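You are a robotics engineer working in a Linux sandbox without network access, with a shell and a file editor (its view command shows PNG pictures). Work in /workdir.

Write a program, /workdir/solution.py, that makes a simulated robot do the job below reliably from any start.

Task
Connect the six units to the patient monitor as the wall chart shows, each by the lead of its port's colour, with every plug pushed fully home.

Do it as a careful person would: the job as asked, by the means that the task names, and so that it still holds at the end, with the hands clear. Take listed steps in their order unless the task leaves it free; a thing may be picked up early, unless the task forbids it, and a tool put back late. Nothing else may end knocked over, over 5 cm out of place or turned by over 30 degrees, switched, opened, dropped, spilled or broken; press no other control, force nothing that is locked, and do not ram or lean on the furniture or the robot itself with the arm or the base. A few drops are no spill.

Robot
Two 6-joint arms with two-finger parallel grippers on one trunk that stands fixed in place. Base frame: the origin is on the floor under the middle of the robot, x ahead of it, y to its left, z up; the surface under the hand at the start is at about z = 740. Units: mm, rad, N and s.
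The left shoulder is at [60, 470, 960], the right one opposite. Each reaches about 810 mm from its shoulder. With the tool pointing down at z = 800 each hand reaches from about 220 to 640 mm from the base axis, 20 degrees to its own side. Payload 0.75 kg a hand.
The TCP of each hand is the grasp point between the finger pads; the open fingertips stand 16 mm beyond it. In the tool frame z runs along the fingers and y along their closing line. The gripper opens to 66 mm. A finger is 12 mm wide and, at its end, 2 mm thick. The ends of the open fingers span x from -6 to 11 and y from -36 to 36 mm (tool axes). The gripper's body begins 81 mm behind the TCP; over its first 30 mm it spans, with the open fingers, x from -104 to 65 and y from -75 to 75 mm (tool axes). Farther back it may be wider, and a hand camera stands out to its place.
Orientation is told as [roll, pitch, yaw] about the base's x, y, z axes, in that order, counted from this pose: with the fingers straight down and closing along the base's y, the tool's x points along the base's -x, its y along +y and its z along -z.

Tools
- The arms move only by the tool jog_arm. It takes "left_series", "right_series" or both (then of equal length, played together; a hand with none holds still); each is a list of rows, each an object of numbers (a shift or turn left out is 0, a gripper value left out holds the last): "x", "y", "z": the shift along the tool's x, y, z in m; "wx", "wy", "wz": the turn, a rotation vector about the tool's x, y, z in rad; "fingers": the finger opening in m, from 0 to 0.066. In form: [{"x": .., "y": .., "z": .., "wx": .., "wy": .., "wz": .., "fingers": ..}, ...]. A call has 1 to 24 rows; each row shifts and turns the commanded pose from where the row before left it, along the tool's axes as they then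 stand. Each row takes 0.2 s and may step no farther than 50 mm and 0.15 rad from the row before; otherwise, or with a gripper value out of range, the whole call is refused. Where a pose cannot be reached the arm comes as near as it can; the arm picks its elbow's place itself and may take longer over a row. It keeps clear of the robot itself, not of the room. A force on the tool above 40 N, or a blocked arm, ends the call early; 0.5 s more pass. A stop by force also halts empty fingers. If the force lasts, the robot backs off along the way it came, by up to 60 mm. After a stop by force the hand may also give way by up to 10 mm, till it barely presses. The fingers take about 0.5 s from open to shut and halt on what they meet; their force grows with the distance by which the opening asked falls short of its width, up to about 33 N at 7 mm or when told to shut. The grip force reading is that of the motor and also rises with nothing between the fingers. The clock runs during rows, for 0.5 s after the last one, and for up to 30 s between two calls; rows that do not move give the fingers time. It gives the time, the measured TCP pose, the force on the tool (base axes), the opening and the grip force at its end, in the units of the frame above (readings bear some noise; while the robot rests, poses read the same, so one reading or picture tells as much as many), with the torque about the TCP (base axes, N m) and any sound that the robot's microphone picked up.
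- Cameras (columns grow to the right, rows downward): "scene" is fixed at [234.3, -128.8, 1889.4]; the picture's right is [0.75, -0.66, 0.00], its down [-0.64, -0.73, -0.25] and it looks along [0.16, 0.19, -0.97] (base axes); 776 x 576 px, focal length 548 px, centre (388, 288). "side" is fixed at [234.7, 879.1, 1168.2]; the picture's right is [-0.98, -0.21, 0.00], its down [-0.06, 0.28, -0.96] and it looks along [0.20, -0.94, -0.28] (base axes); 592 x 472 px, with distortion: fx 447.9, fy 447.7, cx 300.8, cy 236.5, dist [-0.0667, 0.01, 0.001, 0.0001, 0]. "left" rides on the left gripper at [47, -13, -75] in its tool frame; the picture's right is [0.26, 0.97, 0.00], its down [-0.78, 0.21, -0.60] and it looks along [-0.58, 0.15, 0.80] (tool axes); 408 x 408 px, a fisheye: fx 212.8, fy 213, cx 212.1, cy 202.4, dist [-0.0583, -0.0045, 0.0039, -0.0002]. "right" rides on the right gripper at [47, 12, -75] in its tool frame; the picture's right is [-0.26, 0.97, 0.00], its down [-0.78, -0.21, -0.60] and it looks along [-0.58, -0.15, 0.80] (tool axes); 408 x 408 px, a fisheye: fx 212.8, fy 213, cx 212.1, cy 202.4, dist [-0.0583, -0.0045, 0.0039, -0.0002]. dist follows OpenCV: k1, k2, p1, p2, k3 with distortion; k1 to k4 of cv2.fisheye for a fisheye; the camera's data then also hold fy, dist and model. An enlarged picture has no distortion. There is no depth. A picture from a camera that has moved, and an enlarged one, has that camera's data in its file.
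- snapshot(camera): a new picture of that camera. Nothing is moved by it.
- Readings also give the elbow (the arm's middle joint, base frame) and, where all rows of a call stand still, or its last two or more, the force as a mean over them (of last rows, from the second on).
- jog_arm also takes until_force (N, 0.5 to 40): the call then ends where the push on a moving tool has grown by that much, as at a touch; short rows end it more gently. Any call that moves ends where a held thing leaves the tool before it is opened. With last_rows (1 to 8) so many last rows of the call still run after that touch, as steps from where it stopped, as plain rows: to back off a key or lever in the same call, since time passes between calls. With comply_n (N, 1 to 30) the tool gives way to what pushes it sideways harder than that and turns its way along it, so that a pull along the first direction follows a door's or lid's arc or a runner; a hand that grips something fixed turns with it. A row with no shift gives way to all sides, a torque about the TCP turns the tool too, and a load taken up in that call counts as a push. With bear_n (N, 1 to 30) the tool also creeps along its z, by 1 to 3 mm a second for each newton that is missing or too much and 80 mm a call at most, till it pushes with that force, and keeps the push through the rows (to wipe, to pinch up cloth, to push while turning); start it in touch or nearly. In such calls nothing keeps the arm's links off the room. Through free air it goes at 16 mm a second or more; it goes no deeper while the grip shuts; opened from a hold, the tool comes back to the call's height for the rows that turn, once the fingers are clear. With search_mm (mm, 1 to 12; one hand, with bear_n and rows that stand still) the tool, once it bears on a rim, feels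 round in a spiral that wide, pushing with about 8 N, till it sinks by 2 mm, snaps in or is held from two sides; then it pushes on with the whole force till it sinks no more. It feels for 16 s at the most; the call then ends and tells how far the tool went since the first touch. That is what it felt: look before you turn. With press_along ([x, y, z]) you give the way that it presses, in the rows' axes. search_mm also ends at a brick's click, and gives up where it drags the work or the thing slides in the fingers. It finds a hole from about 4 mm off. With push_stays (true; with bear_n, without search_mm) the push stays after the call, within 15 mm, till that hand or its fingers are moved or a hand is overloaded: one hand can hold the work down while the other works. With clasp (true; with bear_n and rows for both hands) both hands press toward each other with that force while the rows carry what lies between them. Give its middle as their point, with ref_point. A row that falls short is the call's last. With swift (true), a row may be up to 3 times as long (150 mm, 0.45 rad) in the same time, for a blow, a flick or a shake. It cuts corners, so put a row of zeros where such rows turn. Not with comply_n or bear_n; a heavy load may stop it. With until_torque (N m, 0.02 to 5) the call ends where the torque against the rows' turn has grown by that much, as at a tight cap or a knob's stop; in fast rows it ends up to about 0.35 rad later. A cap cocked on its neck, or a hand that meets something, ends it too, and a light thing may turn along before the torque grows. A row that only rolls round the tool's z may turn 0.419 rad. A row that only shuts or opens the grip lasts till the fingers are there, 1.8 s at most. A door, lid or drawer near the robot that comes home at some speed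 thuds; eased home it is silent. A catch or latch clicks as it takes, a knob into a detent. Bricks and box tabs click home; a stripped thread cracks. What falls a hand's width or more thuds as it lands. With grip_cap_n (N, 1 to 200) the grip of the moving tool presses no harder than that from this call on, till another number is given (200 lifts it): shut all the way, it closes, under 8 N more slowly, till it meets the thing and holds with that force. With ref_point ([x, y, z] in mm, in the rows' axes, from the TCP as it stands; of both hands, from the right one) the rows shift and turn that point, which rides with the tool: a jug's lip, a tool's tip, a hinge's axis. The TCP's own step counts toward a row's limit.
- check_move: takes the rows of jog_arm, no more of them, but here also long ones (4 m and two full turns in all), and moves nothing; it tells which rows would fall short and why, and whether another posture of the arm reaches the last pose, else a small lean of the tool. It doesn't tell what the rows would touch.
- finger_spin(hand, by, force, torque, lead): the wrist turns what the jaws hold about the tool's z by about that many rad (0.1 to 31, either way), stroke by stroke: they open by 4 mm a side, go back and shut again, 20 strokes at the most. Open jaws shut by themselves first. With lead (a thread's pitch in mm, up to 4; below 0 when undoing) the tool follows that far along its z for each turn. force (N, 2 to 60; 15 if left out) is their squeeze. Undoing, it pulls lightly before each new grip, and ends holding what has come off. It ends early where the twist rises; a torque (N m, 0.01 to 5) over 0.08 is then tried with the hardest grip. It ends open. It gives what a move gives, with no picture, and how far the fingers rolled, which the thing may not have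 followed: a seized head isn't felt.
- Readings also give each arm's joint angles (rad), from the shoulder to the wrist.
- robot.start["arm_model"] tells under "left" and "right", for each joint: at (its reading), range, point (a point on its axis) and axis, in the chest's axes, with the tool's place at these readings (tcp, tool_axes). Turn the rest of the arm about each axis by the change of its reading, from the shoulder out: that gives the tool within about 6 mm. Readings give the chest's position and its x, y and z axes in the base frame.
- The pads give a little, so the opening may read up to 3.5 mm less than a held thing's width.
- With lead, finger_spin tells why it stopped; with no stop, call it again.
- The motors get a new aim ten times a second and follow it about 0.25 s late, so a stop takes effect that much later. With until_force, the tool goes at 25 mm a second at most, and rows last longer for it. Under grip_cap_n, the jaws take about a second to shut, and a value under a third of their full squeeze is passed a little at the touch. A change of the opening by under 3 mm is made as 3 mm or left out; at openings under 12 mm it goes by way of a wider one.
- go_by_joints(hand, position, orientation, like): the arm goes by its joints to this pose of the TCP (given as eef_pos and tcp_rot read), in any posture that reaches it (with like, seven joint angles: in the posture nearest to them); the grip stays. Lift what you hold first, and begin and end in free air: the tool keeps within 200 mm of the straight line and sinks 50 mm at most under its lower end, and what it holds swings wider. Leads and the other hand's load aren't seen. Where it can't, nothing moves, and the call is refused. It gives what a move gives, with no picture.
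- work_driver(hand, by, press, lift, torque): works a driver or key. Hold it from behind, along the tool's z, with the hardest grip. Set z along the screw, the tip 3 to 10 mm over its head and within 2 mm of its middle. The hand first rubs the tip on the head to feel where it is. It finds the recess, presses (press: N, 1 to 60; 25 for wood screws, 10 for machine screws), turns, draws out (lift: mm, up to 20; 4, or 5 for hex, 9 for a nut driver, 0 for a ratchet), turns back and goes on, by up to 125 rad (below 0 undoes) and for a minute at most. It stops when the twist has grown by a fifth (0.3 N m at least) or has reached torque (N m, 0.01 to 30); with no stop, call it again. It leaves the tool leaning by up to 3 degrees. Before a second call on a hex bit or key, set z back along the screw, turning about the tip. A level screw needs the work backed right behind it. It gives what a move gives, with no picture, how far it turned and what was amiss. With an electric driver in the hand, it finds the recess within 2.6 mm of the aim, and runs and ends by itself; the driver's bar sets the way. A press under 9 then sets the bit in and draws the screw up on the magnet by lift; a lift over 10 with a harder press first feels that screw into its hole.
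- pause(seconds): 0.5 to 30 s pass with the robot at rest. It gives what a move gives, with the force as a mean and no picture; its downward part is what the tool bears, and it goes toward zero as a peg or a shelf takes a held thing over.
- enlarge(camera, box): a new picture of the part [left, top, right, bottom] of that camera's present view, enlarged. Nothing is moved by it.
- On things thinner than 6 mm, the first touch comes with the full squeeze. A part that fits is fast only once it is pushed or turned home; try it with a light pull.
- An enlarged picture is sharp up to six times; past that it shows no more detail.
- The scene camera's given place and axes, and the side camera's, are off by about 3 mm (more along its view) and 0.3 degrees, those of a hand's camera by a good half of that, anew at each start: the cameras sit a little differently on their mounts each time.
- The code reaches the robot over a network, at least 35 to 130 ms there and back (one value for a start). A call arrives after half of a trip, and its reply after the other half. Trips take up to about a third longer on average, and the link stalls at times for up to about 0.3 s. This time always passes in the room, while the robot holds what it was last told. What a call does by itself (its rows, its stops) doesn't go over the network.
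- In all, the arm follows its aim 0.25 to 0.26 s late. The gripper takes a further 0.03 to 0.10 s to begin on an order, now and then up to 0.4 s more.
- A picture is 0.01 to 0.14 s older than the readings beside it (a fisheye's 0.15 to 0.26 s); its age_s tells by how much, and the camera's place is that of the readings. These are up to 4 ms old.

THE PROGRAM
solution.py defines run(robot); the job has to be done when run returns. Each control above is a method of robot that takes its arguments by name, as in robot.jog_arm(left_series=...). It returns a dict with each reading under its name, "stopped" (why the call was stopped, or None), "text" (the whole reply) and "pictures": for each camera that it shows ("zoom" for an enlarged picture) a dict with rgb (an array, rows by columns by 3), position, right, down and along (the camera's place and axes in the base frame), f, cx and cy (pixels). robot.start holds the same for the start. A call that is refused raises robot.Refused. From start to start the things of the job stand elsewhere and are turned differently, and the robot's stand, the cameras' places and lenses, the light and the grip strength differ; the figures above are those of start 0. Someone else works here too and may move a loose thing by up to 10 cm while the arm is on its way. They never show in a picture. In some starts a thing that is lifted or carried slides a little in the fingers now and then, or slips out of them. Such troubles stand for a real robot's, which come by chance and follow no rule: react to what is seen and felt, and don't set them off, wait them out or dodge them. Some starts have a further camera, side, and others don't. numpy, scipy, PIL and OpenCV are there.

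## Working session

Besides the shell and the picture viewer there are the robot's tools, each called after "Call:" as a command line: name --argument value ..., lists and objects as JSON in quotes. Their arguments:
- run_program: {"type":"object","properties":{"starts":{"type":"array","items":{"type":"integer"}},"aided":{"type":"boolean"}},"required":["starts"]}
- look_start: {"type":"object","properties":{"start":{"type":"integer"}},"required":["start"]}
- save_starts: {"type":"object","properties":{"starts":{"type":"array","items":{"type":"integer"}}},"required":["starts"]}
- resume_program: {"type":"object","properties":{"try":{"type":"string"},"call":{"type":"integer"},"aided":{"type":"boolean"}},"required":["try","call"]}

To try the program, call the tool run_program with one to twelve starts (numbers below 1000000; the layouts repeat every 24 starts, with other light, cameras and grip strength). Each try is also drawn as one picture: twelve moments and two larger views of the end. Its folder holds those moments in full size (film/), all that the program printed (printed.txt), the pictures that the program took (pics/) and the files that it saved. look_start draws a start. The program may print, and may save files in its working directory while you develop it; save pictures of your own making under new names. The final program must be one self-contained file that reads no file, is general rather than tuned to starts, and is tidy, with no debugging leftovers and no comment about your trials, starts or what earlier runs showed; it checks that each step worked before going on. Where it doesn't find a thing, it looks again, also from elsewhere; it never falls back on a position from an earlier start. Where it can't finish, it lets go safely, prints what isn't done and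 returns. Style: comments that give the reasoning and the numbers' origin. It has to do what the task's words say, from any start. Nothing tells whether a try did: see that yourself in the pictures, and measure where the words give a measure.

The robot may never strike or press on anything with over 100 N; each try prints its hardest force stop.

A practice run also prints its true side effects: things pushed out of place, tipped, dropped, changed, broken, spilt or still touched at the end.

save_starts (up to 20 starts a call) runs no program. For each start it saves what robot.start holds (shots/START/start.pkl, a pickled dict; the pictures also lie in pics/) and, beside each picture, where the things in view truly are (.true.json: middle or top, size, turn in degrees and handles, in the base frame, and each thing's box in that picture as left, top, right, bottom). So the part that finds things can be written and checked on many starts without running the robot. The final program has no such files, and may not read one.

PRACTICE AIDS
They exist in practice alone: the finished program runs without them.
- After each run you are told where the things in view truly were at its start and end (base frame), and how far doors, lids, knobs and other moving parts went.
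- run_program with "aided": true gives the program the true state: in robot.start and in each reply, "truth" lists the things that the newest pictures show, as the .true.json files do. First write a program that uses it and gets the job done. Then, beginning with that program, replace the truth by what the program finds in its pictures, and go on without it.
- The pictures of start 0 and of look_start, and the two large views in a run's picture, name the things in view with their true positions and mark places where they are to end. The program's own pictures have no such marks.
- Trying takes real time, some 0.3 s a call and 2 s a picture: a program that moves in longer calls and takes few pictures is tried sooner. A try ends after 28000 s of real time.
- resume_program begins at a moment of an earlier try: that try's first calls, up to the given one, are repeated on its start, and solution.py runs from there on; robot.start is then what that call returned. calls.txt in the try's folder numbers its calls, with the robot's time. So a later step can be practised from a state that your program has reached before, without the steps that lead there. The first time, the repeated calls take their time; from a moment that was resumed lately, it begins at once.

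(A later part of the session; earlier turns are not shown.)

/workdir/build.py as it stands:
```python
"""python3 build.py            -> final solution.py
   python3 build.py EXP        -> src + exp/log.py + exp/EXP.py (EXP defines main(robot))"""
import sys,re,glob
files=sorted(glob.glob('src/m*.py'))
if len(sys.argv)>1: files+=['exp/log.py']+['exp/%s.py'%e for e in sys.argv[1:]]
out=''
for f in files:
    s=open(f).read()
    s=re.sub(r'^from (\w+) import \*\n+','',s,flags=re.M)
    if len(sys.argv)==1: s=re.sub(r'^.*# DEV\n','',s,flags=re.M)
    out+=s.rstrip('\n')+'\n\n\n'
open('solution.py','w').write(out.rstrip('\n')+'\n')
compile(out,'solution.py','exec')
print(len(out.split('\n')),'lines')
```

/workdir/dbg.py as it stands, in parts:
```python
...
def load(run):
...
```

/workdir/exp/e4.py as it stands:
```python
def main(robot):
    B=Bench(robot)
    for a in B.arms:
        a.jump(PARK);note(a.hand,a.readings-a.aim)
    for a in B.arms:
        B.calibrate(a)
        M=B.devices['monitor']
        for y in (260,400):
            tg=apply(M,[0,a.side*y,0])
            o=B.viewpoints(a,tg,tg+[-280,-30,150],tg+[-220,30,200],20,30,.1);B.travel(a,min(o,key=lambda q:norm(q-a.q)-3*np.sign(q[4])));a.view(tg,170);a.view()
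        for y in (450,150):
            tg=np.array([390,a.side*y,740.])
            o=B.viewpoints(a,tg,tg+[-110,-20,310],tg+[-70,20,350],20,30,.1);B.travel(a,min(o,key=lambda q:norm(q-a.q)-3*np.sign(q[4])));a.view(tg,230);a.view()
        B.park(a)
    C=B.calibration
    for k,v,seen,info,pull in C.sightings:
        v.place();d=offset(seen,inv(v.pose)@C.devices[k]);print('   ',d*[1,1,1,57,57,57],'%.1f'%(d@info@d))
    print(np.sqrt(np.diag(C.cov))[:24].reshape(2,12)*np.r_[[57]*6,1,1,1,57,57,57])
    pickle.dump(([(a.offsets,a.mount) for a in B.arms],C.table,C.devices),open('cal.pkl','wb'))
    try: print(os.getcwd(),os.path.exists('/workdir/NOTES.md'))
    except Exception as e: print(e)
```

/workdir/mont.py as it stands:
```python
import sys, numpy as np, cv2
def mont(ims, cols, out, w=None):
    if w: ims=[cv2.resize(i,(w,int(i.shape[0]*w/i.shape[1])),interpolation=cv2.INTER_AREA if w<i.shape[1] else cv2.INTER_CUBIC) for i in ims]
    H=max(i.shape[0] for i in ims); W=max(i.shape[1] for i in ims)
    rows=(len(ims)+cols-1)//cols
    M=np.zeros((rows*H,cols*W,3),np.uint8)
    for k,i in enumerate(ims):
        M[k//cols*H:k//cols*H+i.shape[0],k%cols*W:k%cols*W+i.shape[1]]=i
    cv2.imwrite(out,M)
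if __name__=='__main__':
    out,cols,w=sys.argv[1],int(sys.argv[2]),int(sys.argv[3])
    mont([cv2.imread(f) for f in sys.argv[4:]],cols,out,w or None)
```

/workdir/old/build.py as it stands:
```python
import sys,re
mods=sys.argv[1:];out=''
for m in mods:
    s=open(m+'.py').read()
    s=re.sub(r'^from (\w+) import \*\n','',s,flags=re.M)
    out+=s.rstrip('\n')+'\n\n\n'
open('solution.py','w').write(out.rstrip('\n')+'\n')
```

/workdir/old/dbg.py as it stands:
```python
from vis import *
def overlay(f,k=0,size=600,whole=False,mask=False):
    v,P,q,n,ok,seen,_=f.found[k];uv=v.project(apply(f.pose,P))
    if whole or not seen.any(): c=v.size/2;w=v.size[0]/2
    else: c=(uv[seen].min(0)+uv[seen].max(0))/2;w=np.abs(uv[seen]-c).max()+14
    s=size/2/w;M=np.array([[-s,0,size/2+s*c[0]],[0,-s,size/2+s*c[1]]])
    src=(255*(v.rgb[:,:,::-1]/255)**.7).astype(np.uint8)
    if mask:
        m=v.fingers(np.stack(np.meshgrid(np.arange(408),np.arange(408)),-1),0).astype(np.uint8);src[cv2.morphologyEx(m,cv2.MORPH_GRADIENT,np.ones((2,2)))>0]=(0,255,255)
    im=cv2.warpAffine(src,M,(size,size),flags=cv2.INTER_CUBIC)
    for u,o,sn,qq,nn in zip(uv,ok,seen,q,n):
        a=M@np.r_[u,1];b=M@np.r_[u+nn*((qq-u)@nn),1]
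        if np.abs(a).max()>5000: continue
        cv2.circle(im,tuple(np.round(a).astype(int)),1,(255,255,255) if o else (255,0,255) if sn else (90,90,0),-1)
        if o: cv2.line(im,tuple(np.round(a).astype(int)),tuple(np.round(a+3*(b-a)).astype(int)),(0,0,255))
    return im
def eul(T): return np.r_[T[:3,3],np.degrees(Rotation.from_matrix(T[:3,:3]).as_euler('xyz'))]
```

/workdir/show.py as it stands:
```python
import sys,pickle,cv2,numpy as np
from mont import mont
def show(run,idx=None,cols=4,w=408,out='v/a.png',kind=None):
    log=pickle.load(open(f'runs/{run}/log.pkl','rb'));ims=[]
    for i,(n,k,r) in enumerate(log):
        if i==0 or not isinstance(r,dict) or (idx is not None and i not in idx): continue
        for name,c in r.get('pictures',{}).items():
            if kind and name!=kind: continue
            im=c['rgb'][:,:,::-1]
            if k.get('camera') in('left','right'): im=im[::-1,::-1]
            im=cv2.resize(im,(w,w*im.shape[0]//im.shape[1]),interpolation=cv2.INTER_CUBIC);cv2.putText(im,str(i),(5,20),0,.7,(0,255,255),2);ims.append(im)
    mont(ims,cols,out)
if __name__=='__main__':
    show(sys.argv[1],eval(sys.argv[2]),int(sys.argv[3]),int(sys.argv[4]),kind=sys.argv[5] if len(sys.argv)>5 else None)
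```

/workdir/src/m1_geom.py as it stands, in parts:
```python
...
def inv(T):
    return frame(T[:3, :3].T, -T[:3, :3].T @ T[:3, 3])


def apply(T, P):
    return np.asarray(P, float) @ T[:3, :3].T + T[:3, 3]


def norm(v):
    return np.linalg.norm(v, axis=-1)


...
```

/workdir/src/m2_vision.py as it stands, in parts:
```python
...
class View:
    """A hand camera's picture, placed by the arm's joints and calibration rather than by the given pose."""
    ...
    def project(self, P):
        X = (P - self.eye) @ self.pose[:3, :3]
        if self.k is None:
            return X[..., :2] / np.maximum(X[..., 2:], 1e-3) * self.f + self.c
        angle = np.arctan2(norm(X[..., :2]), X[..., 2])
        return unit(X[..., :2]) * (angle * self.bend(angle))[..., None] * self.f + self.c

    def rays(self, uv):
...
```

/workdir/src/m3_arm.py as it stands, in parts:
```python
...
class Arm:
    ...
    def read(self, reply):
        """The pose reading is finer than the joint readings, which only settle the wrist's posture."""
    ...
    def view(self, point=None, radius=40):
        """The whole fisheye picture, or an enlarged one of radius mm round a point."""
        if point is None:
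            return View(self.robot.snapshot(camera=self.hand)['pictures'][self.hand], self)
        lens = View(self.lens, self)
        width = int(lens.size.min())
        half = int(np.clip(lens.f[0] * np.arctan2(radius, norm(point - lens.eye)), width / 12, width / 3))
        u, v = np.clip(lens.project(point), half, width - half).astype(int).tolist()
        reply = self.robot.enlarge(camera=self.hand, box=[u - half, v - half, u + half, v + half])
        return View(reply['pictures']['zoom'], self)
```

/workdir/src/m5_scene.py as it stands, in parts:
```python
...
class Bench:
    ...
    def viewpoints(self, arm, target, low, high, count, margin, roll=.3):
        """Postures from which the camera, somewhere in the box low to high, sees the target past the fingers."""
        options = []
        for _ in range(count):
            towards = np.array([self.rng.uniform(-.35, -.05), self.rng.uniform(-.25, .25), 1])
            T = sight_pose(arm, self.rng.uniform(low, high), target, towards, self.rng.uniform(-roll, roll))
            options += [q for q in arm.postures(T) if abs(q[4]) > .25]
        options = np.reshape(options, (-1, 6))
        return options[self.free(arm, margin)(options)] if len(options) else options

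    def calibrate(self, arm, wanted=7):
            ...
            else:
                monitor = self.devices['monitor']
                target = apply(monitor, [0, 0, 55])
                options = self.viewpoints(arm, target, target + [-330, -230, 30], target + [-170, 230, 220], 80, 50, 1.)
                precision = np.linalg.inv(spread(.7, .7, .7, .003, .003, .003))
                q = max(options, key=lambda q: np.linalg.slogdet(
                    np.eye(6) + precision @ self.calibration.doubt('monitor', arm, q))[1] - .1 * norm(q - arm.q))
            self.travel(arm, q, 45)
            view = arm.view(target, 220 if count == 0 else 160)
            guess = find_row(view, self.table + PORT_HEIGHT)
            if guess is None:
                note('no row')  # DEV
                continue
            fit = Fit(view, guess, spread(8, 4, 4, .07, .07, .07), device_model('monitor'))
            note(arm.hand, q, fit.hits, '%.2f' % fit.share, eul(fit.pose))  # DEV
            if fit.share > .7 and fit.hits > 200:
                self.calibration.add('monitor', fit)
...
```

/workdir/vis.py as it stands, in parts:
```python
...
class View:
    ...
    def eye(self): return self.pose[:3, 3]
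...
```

View /workdir/v/a.png

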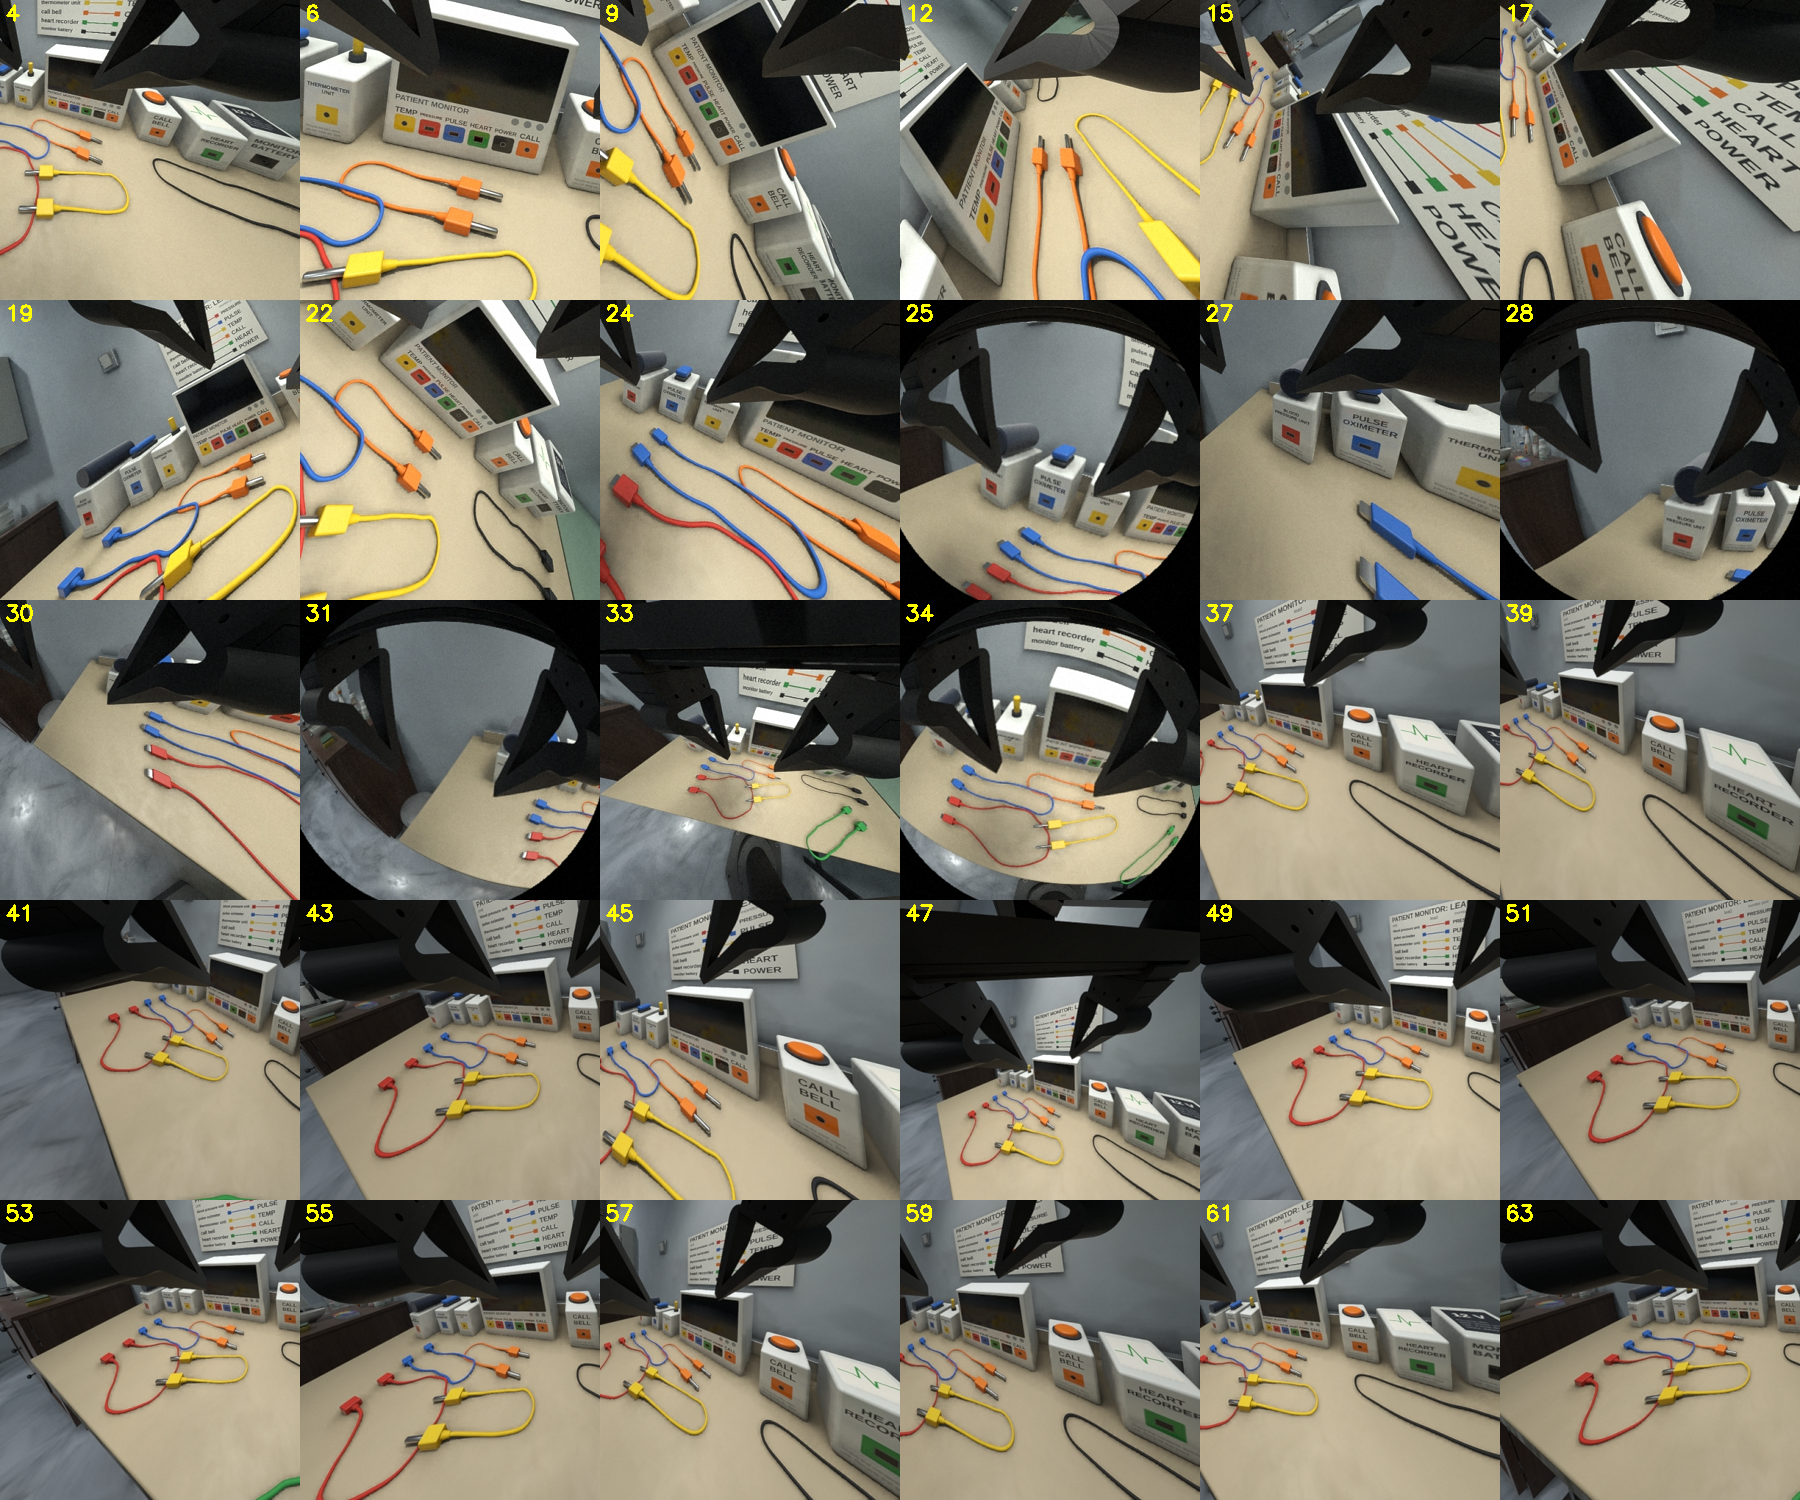

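```bash
cd /workdir && cat > t2.py <<'EOF'
from dbg import *
log,A,V=load('012_start0')
for i,v in V.items():
    if log[i][0]!='enlarge': continue
    L=View(v.arm.lens,v.arm);L.pose=np.eye(4);b=log[i][1]['box']
    s=np.linspace(0,1,9);P=np.array([[b[0]+(b[2]-b[0])*x,b[1]+(b[3]-b[1])*y] for x in s for y in s]);r=L.rays(P);m=r[:,:2]/r[:,2:]
    print(i,b,v.size,v.f,'out',-v.c/v.f,(v.size-v.c)/v.f,'box',m.min(0),m.max(0),'mid',m[40], m[[4,36,44,76]].ravel())
EOF
python3 t2.py | head -14
```

```text
4 [41, 2, 269, 230] [408 408] [156. 156.] out [-2.14 -2.14] [0.47 0.47] box [-3.36 -3.93] [0.47 0.18] mid [-0.3  -0.45] [-1.25 -0.63 -0.47 -1.66 -0.28  0.13  0.3  -0.45]
6 [153, 56, 329, 232] [408 408] [339.7 339.7] out [-0.37 -1.04] [0.84 0.16] box [-0.36 -1.04] [0.83 0.16] mid [ 0.14 -0.28] [-0.3  -0.29  0.17 -0.87  0.14  0.14  0.65 -0.32]
9 [90, 27, 284, 221] [408 408] [251.1 251.1] out [-1.08 -1.52] [0.54 0.1 ] box [-1.06 -1.52] [0.52 0.1 ] mid [-0.13 -0.39] [-0.71 -0.46 -0.17 -1.18 -0.12  0.09  0.38 -0.41]
12 [58, 0, 256, 198] [408 408] [163. 163.] out [-2.14 -2.14] [0.36 0.36] box [-2.39 -3.14] [ 0.36 -0.02] mid [-0.3  -0.55] [-1.09 -0.73 -0.46 -1.7  -0.27 -0.02  0.23 -0.55]
15 [83, 0, 299, 216] [408 408] [138.3 138.3] out [-2.14 -2.14] [0.81 0.81] box [-1.54 -2.41] [0.81 0.08] mid [-0.11 -0.48] [-0.8  -0.58 -0.17 -1.61 -0.1   0.06  0.48 -0.52]
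17 [66, 13, 246, 193] [408 408] [170.5 170.5] out [-2.14 -2.14] [0.25 0.25] box [-1.72 -2.22] [ 0.25 -0.04] mid [-0.3  -0.53] [-0.98 -0.67 -0.43 -1.44 -0.27 -0.05  0.18 -0.52]
19 [154, 8, 338, 192] [408 408] [156.6 156.6] out [-0.46 -2.14] [2.15 0.46] box [-0.46 -2.05] [ 1.33 -0.05] mid [ 0.18 -0.54] [-0.31 -0.55  0.26 -1.48  0.16 -0.05  0.79 -0.64]
22 [129, 14, 321, 206] [408 408] [237.6 237.6] out [-0.7 -1.7] [1.01 0.02] box [-0.67 -1.7 ] [0.98 0.02] mid [ 0.07 -0.47] [-0.45 -0.5   0.09 -1.35  0.06  0.02  0.63 -0.53]
24 [73, 22, 297, 246] [408 408] [145.7 145.7] out [-2.14 -2.14] [0.66 0.66] box [-1.4  -1.82] [0.66 0.25] mid [-0.13 -0.34] [-0.84 -0.41 -0.19 -1.25 -0.13  0.21  0.45 -0.36]
27 [40, 0, 272, 232] [408 408] [153.8 153.8] out [-2.14 -2.14] [0.51 0.51] box [-3.61 -4.25] [0.51 0.2 ] mid [-0.29 -0.45] [-1.27 -0.64 -0.47 -1.7  -0.27  0.14  0.31 -0.45]
30 [31, 0, 287, 256] [408 408] [145.3 145.3] out [-2.14 -2.14] [0.66 0.66] box [-4.56 -5.09] [0.66 0.39] mid [-0.27 -0.38] [-1.36 -0.56 -0.44 -1.69 -0.26  0.26  0.39 -0.39]
33 [95, 0, 351, 256] [408 408] [95.1 95.1] out [-2.14 -2.14] [2.15 2.15] box [-1.27 -2.63] [1.81 0.32] mid [ 0.05 -0.37] [-0.67 -0.42  0.09 -1.6   0.05  0.26  0.85 -0.45]
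37 [80, 18, 300, 238] [408 408] [143.2 143.2] out [-2.14 -2.14] [0.71 0.71] box [-1.32 -1.84] [0.7 0.2] mid [-0.11 -0.37] [-0.79 -0.44 -0.16 -1.3  -0.11  0.17  0.47 -0.4 ]
39 [72, 14, 284, 226] [408 408] [150.6 150.6] out [-2.14 -2.14] [0.57 0.57] box [-1.55 -2.08] [0.56 0.14] mid [-0.17 -0.42] [-0.88 -0.51 -0.25 -1.38 -0.16  0.11  0.38 -0.43]
```

```bash
cd /workdir && python3 - <<'EOF'
s=open('src/m3_arm.py').read()
a=s.index("        lens = View(self.lens, self)")
s=s[:a]+'''        # The enlargement is a flat picture that takes in all of the box, so the box is found from its corners.
        lens = View(self.lens, self)
        middle = apply(inv(lens.pose), point)
        reach = radius * norm(middle) / middle[2]
        corners = middle + reach * np.array([[-1, -1, 0], [-1, 1, 0], [1, -1, 0], [1, 1, 0]])
        corners = lens.project(apply(lens.pose, corners))
        width = int(lens.size.min())
        half = int(np.clip(np.abs(corners - corners.mean(0)).mean(), width / 12, width / 4))
        u, v = np.clip(corners.mean(0), half + width / 9, width * 8 / 9 - half).astype(int).tolist()
        reply = self.robot.enlarge(camera=self.hand, box=[u - half, v - half, u + half, v + half])
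        return View(reply['pictures']['zoom'], self)
'''
open('src/m3_arm.py','w').write(s)
s=open('src/m5_scene.py').read()
s=s.replace("towards = np.array([self.rng.uniform(-.35, -.05), self.rng.uniform(-.25, .25), 1])","towards = np.array([5, 0, 16]) - arm.mount[:3, 3] + self.rng.uniform([0, -12, 0], [18, 12, 0])")
s=s.replace("220 if count == 0 else 160","170 if count == 0 else 135")
open('src/m5_scene.py','w').write(s)
s=open('exp/e4.py').read()
s=s.replace("a.view(tg,170);a.view()","a.view(tg,130)").replace("a.view(tg,230)","a.view(tg,190)")
open('exp/e4.py','w').write(s)
EOF
python3 build.py e4
```

```text
912 lines
```

Call:
run_program --starts '[0,8]'

```text
start 0: the program ran to its end; ended at 122 s after 60 calls; force stops 0; side effects: none; picture: runs/013_start0/film.png
truly, at the start (base frame, mm): red lead middle [367.0, 210.0, 743.0]; red plug middle [372.0, 341.0, 747.0], turned -7.0 degrees; red plug middle [417.0, 335.0, 747.0], turned -7.0 degrees; blue lead middle [457.0, 209.0, 744.0]; blue plug middle [462.0, 339.0, 747.0], turned -21.0 degrees; blue plug middle [505.0, 323.0, 747.0], turned -21.0 degrees; yellow lead middle [385.0, 20.0, 743.0]; yellow plug middle [348.0, 116.0, 747.0], turned 8.0 degrees; yellow plug middle [394.0, 123.0, 747.0], turned 8.0 degrees; orange lead middle [486.0, 119.0, 743.0]; orange plug middle [439.0, 27.0, 747.0], turned 166.0 degrees; orange plug middle [483.0, 16.0, 747.0], turned 166.0 degrees; green lead middle [263.0, -135.0, 743.0]; green plug middle [282.0, -263.0, 747.0], turned -161.0 degrees; green plug middle [325.0, -248.0, 747.0], turned -161.0 degrees; black lead middle [415.0, -226.0, 743.0]
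truly, at the end (base frame, mm): red lead middle [367.0, 210.0, 743.0]; red plug middle [372.0, 341.0, 747.0], turned -7.0 degrees; red plug middle [417.0, 335.0, 747.0], turned -7.0 degrees; blue lead middle [457.0, 209.0, 744.0]; blue plug middle [462.0, 339.0, 747.0], turned -21.0 degrees; blue plug middle [505.0, 323.0, 747.0], turned -21.0 degrees; yellow lead middle [385.0, 20.0, 743.0]; yellow plug middle [348.0, 116.0, 747.0], turned 8.0 degrees; yellow plug middle [394.0, 123.0, 747.0], turned 8.0 degrees; orange lead middle [486.0, 119.0, 743.0]; orange plug middle [439.0, 27.0, 747.0], turned 166.0 degrees; orange plug middle [483.0, 16.0, 747.0], turned 166.0 degrees; green lead middle [263.0, -135.0, 743.0]; green plug middle [282.0, -263.0, 747.0], turned -161.0 degrees; green plug middle [325.0, -248.0, 747.0], turned -161.0 degrees; black lead middle [415.0, -226.0, 743.0]
ft [-0.32  0.24  2.21  1.42 -0.8  -1.84] 437 0.98 [531.42  31.99 778.95   0.02   0.26 -10.18]
19       [-0.   -0.16  0.18 -1.13  2.02 -2.2 ] [532.16  32.39 779.63   0.     0.   -10.01] 739.6306089239606
32 right [ 1.14  0.2   1.58 -0.41  1.01  0.88] 502 1.00 [540.88  24.91 769.45   3.44   4.18 -16.7 ]
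32       [ 1.43 -0.16 -0.01 -2.37  0.36 -6.74] [538.18  38.94 779.59   0.     0.    -9.23] 739.5938161320472
34 right [ 1.22 -0.01  1.86 -0.45  0.77  0.75] 482 1.00 [538.72  40.5  779.58   0.02   0.03  -8.92]
34       [ 1.34 -0.16  0.13 -2.32  0.24 -6.71] [538.48  39.26 779.58   0.     0.    -9.18] 739.5798064532038
37 right [ 0.62  0.17  2.41  2.47  0.8  -1.72] 497 1.00 [542.07  43.25 788.6    0.99  -0.22  -9.25]
37       [ 1.32  0.01  0.15 -2.59 -0.35 -6.69] [539.71  40.29 779.25   0.     0.    -9.01] 739.2491399002116
39 right [ 1.24  0.86  1.02  1.98 -1.07 -0.51] 406 0.98 [538.68  37.57 779.66   0.11   0.07  -9.14]
39       [ 1.16  0.17  0.03 -2.6  -0.34 -6.72] [538.52  38.78 779.03   0.     0.    -9.16] 739.0263762600583
42 right [ 1.06  0.1   2.16  1.68 -0.46 -2.43] 490 0.99 [538.65  39.32 779.14   0.05   0.    -9.24]
42       [ 1.15  0.17  0.05 -2.6  -0.35 -6.73] [538.4   38.6  778.93   0.     0.    -9.19] 738.933886168645
45 right [ 1.45  0.83  0.79  2.07 -1.36 -0.54] 450 0.98 [539.13  38.27 779.53  -0.09  -0.29  -9.4 ]
45       [ 1.18  0.06  0.13 -2.55 -0.36 -6.73] [538.18  38.55 779.18   0.     0.    -9.21] 739.1779304498964
47 right [ 1.09  1.04  0.35  2.63 -1.6  -3.  ] 479 1.00 [538.12  37.99 779.27  -0.04  -0.16  -9.23]
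47       [ 1.18  0.03  0.18 -2.53 -0.35 -6.73] [538.01  38.3  779.19   0.     0.    -9.22] 739.1937638187078
    [ 0.31 -0.39 -0.13  0.16  0.63  0.27] 7.1
    [ 0.28  0.14 -0.15  0.04  0.28  0.08] 3.7
    [-0.6  -0.13 -0.52  0.07  0.04  0.16] 2.9
    [ 0.27  0.07 -0.2  -0.02 -0.15  0.02] 1.4
    [ 0.35 -0.45  0.43  0.    0.04 -0.15] 2.0
    [-0.33 -0.11  0.1   0.03 -0.03 -0.09] 1.2
    [ 0.23  0.4   0.12 -0.03 -0.16  0.17] 2.9
    [ 0.3   0.47  0.25 -0.    0.07  0.05] 1.4
    [ 0.17 -0.75  0.37 -0.03  0.01 -0.3 ] 4.4
    [-0.28 -0.11 -0.15 -0.04 -0.09 -0.02] 1.4
    [ 0.22  0.13 -0.21 -0.05 -0.1   0.06] 1.2
    [-0.19 -0.36 -0.06 -0.05 -0.03  0.06] 1.0
    [-0.46  0.22 -0.3   0.08  0.18  0.14] 2.4
    [-0.02  0.22 -0.19  0.03  0.12  0.  ] 0.9
[[0.06 0.12 0.13 0.06 0.04 0.24 0.43 0.44 0.45 0.07 0.14 0.19]
 [0.07 0.11 0.12 0.05 0.04 0.24 0.42 0.4  0.59 0.06 0.14 0.19]]
/workdir/runs/013_start0 True
calls 60 real 98 s, in calls 93 s

start 8: the program ran to its end; ended at 121 s after 61 calls; force stops 0; side effects: none; picture: runs/013_start8/film.png
truly, at the start (base frame, mm): red lead middle [319.0, 350.0, 743.0]; red plug middle [263.0, 481.0, 747.0], turned 14.0 degrees; red plug middle [308.0, 492.0, 747.0], turned 14.0 degrees; blue lead middle [436.0, 211.0, 743.0]; blue plug middle [372.0, 321.0, 747.0], turned 20.0 degrees; blue plug middle [415.0, 337.0, 747.0], turned 20.0 degrees; yellow lead middle [377.0, -96.0, 743.0]; yellow plug middle [299.0, -28.0, 747.0], turned 36.0 degrees; yellow plug middle [336.0, -1.0, 747.0], turned 36.0 degrees; orange lead middle [476.0, 124.0, 745.0]; orange plug middle [419.0, 41.0, 747.0], turned 152.0 degrees; orange plug middle [459.0, 20.0, 747.0], turned 152.0 degrees; green lead middle [327.0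, -215.0, 743.0]; green plug middle [324.0, -345.0, 747.0], turned -171.0 degrees; green plug middle [370.0, -337.0, 747.0], turned -171.0 degrees; black lead middle [511.0, -160.0, 787.0]
truly, at the end (base frame, mm): red lead middle [319.0, 350.0, 743.0]; red plug middle [263.0, 481.0, 747.0], turned 14.0 degrees; red plug middle [308.0, 492.0, 747.0], turned 14.0 degrees; blue lead middle [436.0, 211.0, 743.0]; blue plug middle [372.0, 321.0, 747.0], turned 20.0 degrees; blue plug middle [415.0, 337.0, 747.0], turned 20.0 degrees; yellow lead middle [377.0, -96.0, 743.0]; yellow plug middle [299.0, -28.0, 747.0], turned 36.0 degrees; yellow plug middle [336.0, -1.0, 747.0], turned 36.0 degrees; orange lead middle [476.0, 124.0, 745.0]; orange plug middle [419.0, 41.0, 747.0], turned 152.0 degrees; orange plug middle [459.0, 20.0, 747.0], turned 152.0 degrees; green lead middle [327.0, -215.0, 743.0]; green plug middle [324.0, -345.0, 747.0], turned -171.0 degrees; green plug middle [370.0, -337.0, 747.0], turned -171.0 degrees; black lead middle [511.0, -160.0, 787.0]
20 left [-1.26  0.82  0.95 -2.39 -1.51  2.55] 456 0.96 [503.62  34.96 779.36   0.09  -0.06   3.37]
20       [ 0.   -0.69  0.44 -7.76 -1.32 -1.11] [503.83  35.16 778.35   0.     0.     3.28] 738.3465352940634
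35 right [ 1.2   0.    1.82 -0.43  0.79  0.63] 474 0.97 [522.7   59.13 771.82  -1.39  -0.11   7.44]
35       [-0.21 -0.46 -0.06 -0.04 -0.22  1.44] [525.39  58.35 778.33   0.     0.     6.19] 738.3307046325381
37 right [ 1.21 -0.02  1.97 -0.51  0.53  1.09] 464 0.99 [527.59  57.42 779.79   0.04  -0.18   6.14]
37       [ 0.46 -0.52  0.06 -0.77  0.13  2.78] [523.21  55.9  778.29   0.     0.     5.89] 738.2888580734991
39 right [ 0.73  0.36  2.15  2.5   0.56 -2.48] 483 1.00 [521.89  68.47 789.62   1.21  -0.15   6.58]
39       [-0.09  0.26 -0.25 -0.83 -0.71  2.24] [525.36  58.32 778.31   0.     0.     6.19] 738.3077260612698
42 right [ 1.32  0.78  0.75  2.39 -1.33 -0.66] 492 0.98 [524.96  58.99 778.52  -0.14  -0.42   5.91]
42       [-0.1  -0.08  0.04 -0.73 -0.79  2.23] [524.66  58.15 778.95   0.     0.     6.07] 738.9520474215482
45 right [ 1.41  0.21  2.02  1.91 -0.91 -2.29] 486 0.99 [525.66  56.63 778.34  -0.24   0.08   5.8 ]
45       [-0.05 -0.06  0.05 -0.75 -0.77  2.32] [524.33  58.07 779.21   0.     0.     6.01] 739.2052744827396
47 right [ 1.44  0.84  0.86  2.24 -1.41 -1.83] 460 0.96 [524.3   58.41 779.13  -0.2    0.01   5.67]
47       [-0.05 -0.11  0.07 -0.75 -0.76  2.29] [524.51  58.31 779.16   0.     0.     6.03] 739.1627718450252
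50 right [ 0.65  0.17  2.2   2.11  0.56 -1.59] 488 1.00 [525.09  58.54 779.94   0.05   0.02   5.98]
50       [-0.03 -0.12  0.08 -0.78 -0.77  2.31] [524.49  58.3  779.3    0.     0.     6.04] 739.3016552132361
    [0.17 0.46 0.36 0.21 0.22 0.09] 3.3
    [-0.18 -0.06 -0.3   0.07  0.26 -0.01] 3.7
    [-0.12 -0.7  -0.54 -0.08 -0.12  0.09] 4.9
    [-0.03 -0.46  0.64 -0.07 -0.3  -0.1 ] 4.0
    [-0.36  0.04  0.25 -0.02  0.23 -0.17] 5.7
    [-0.08 -0.17  0.35 -0.16  0.14 -0.01] 3.3
    [-0.1   0.6  -0.42 -0.1  -0.   -0.13] 3.2
    [-0.16  0.09  0.53 -0.05  0.18 -0.03] 2.6
    [ 0.03  0.01  0.16 -0.16  0.17 -0.21] 3.9
    [ 0.28  0.11 -0.65  0.11 -0.24  0.01] 6.2
    [ 0.05  0.28 -0.52  0.08  0.26  0.15] 6.8
    [-0.58  0.73  0.21  0.13 -0.05  0.12] 2.6
    [-0.06  0.02 -0.07  0.16 -0.    0.31] 3.7
    [-0.33 -0.15 -0.43 -0.03 -0.03  0.02] 1.0
[[0.08 0.12 0.12 0.05 0.04 0.24 0.44 0.39 0.52 0.06 0.15 0.19]
 [0.07 0.12 0.13 0.06 0.04 0.24 0.5  0.47 0.53 0.07 0.15 0.19]]
/workdir/runs/013_start8 True
calls 61 real 95 s, in calls 91 s
```

```bash
cd /workdir && python3 show.py 013_start8 None 7 270
```

```text
(no output)
```

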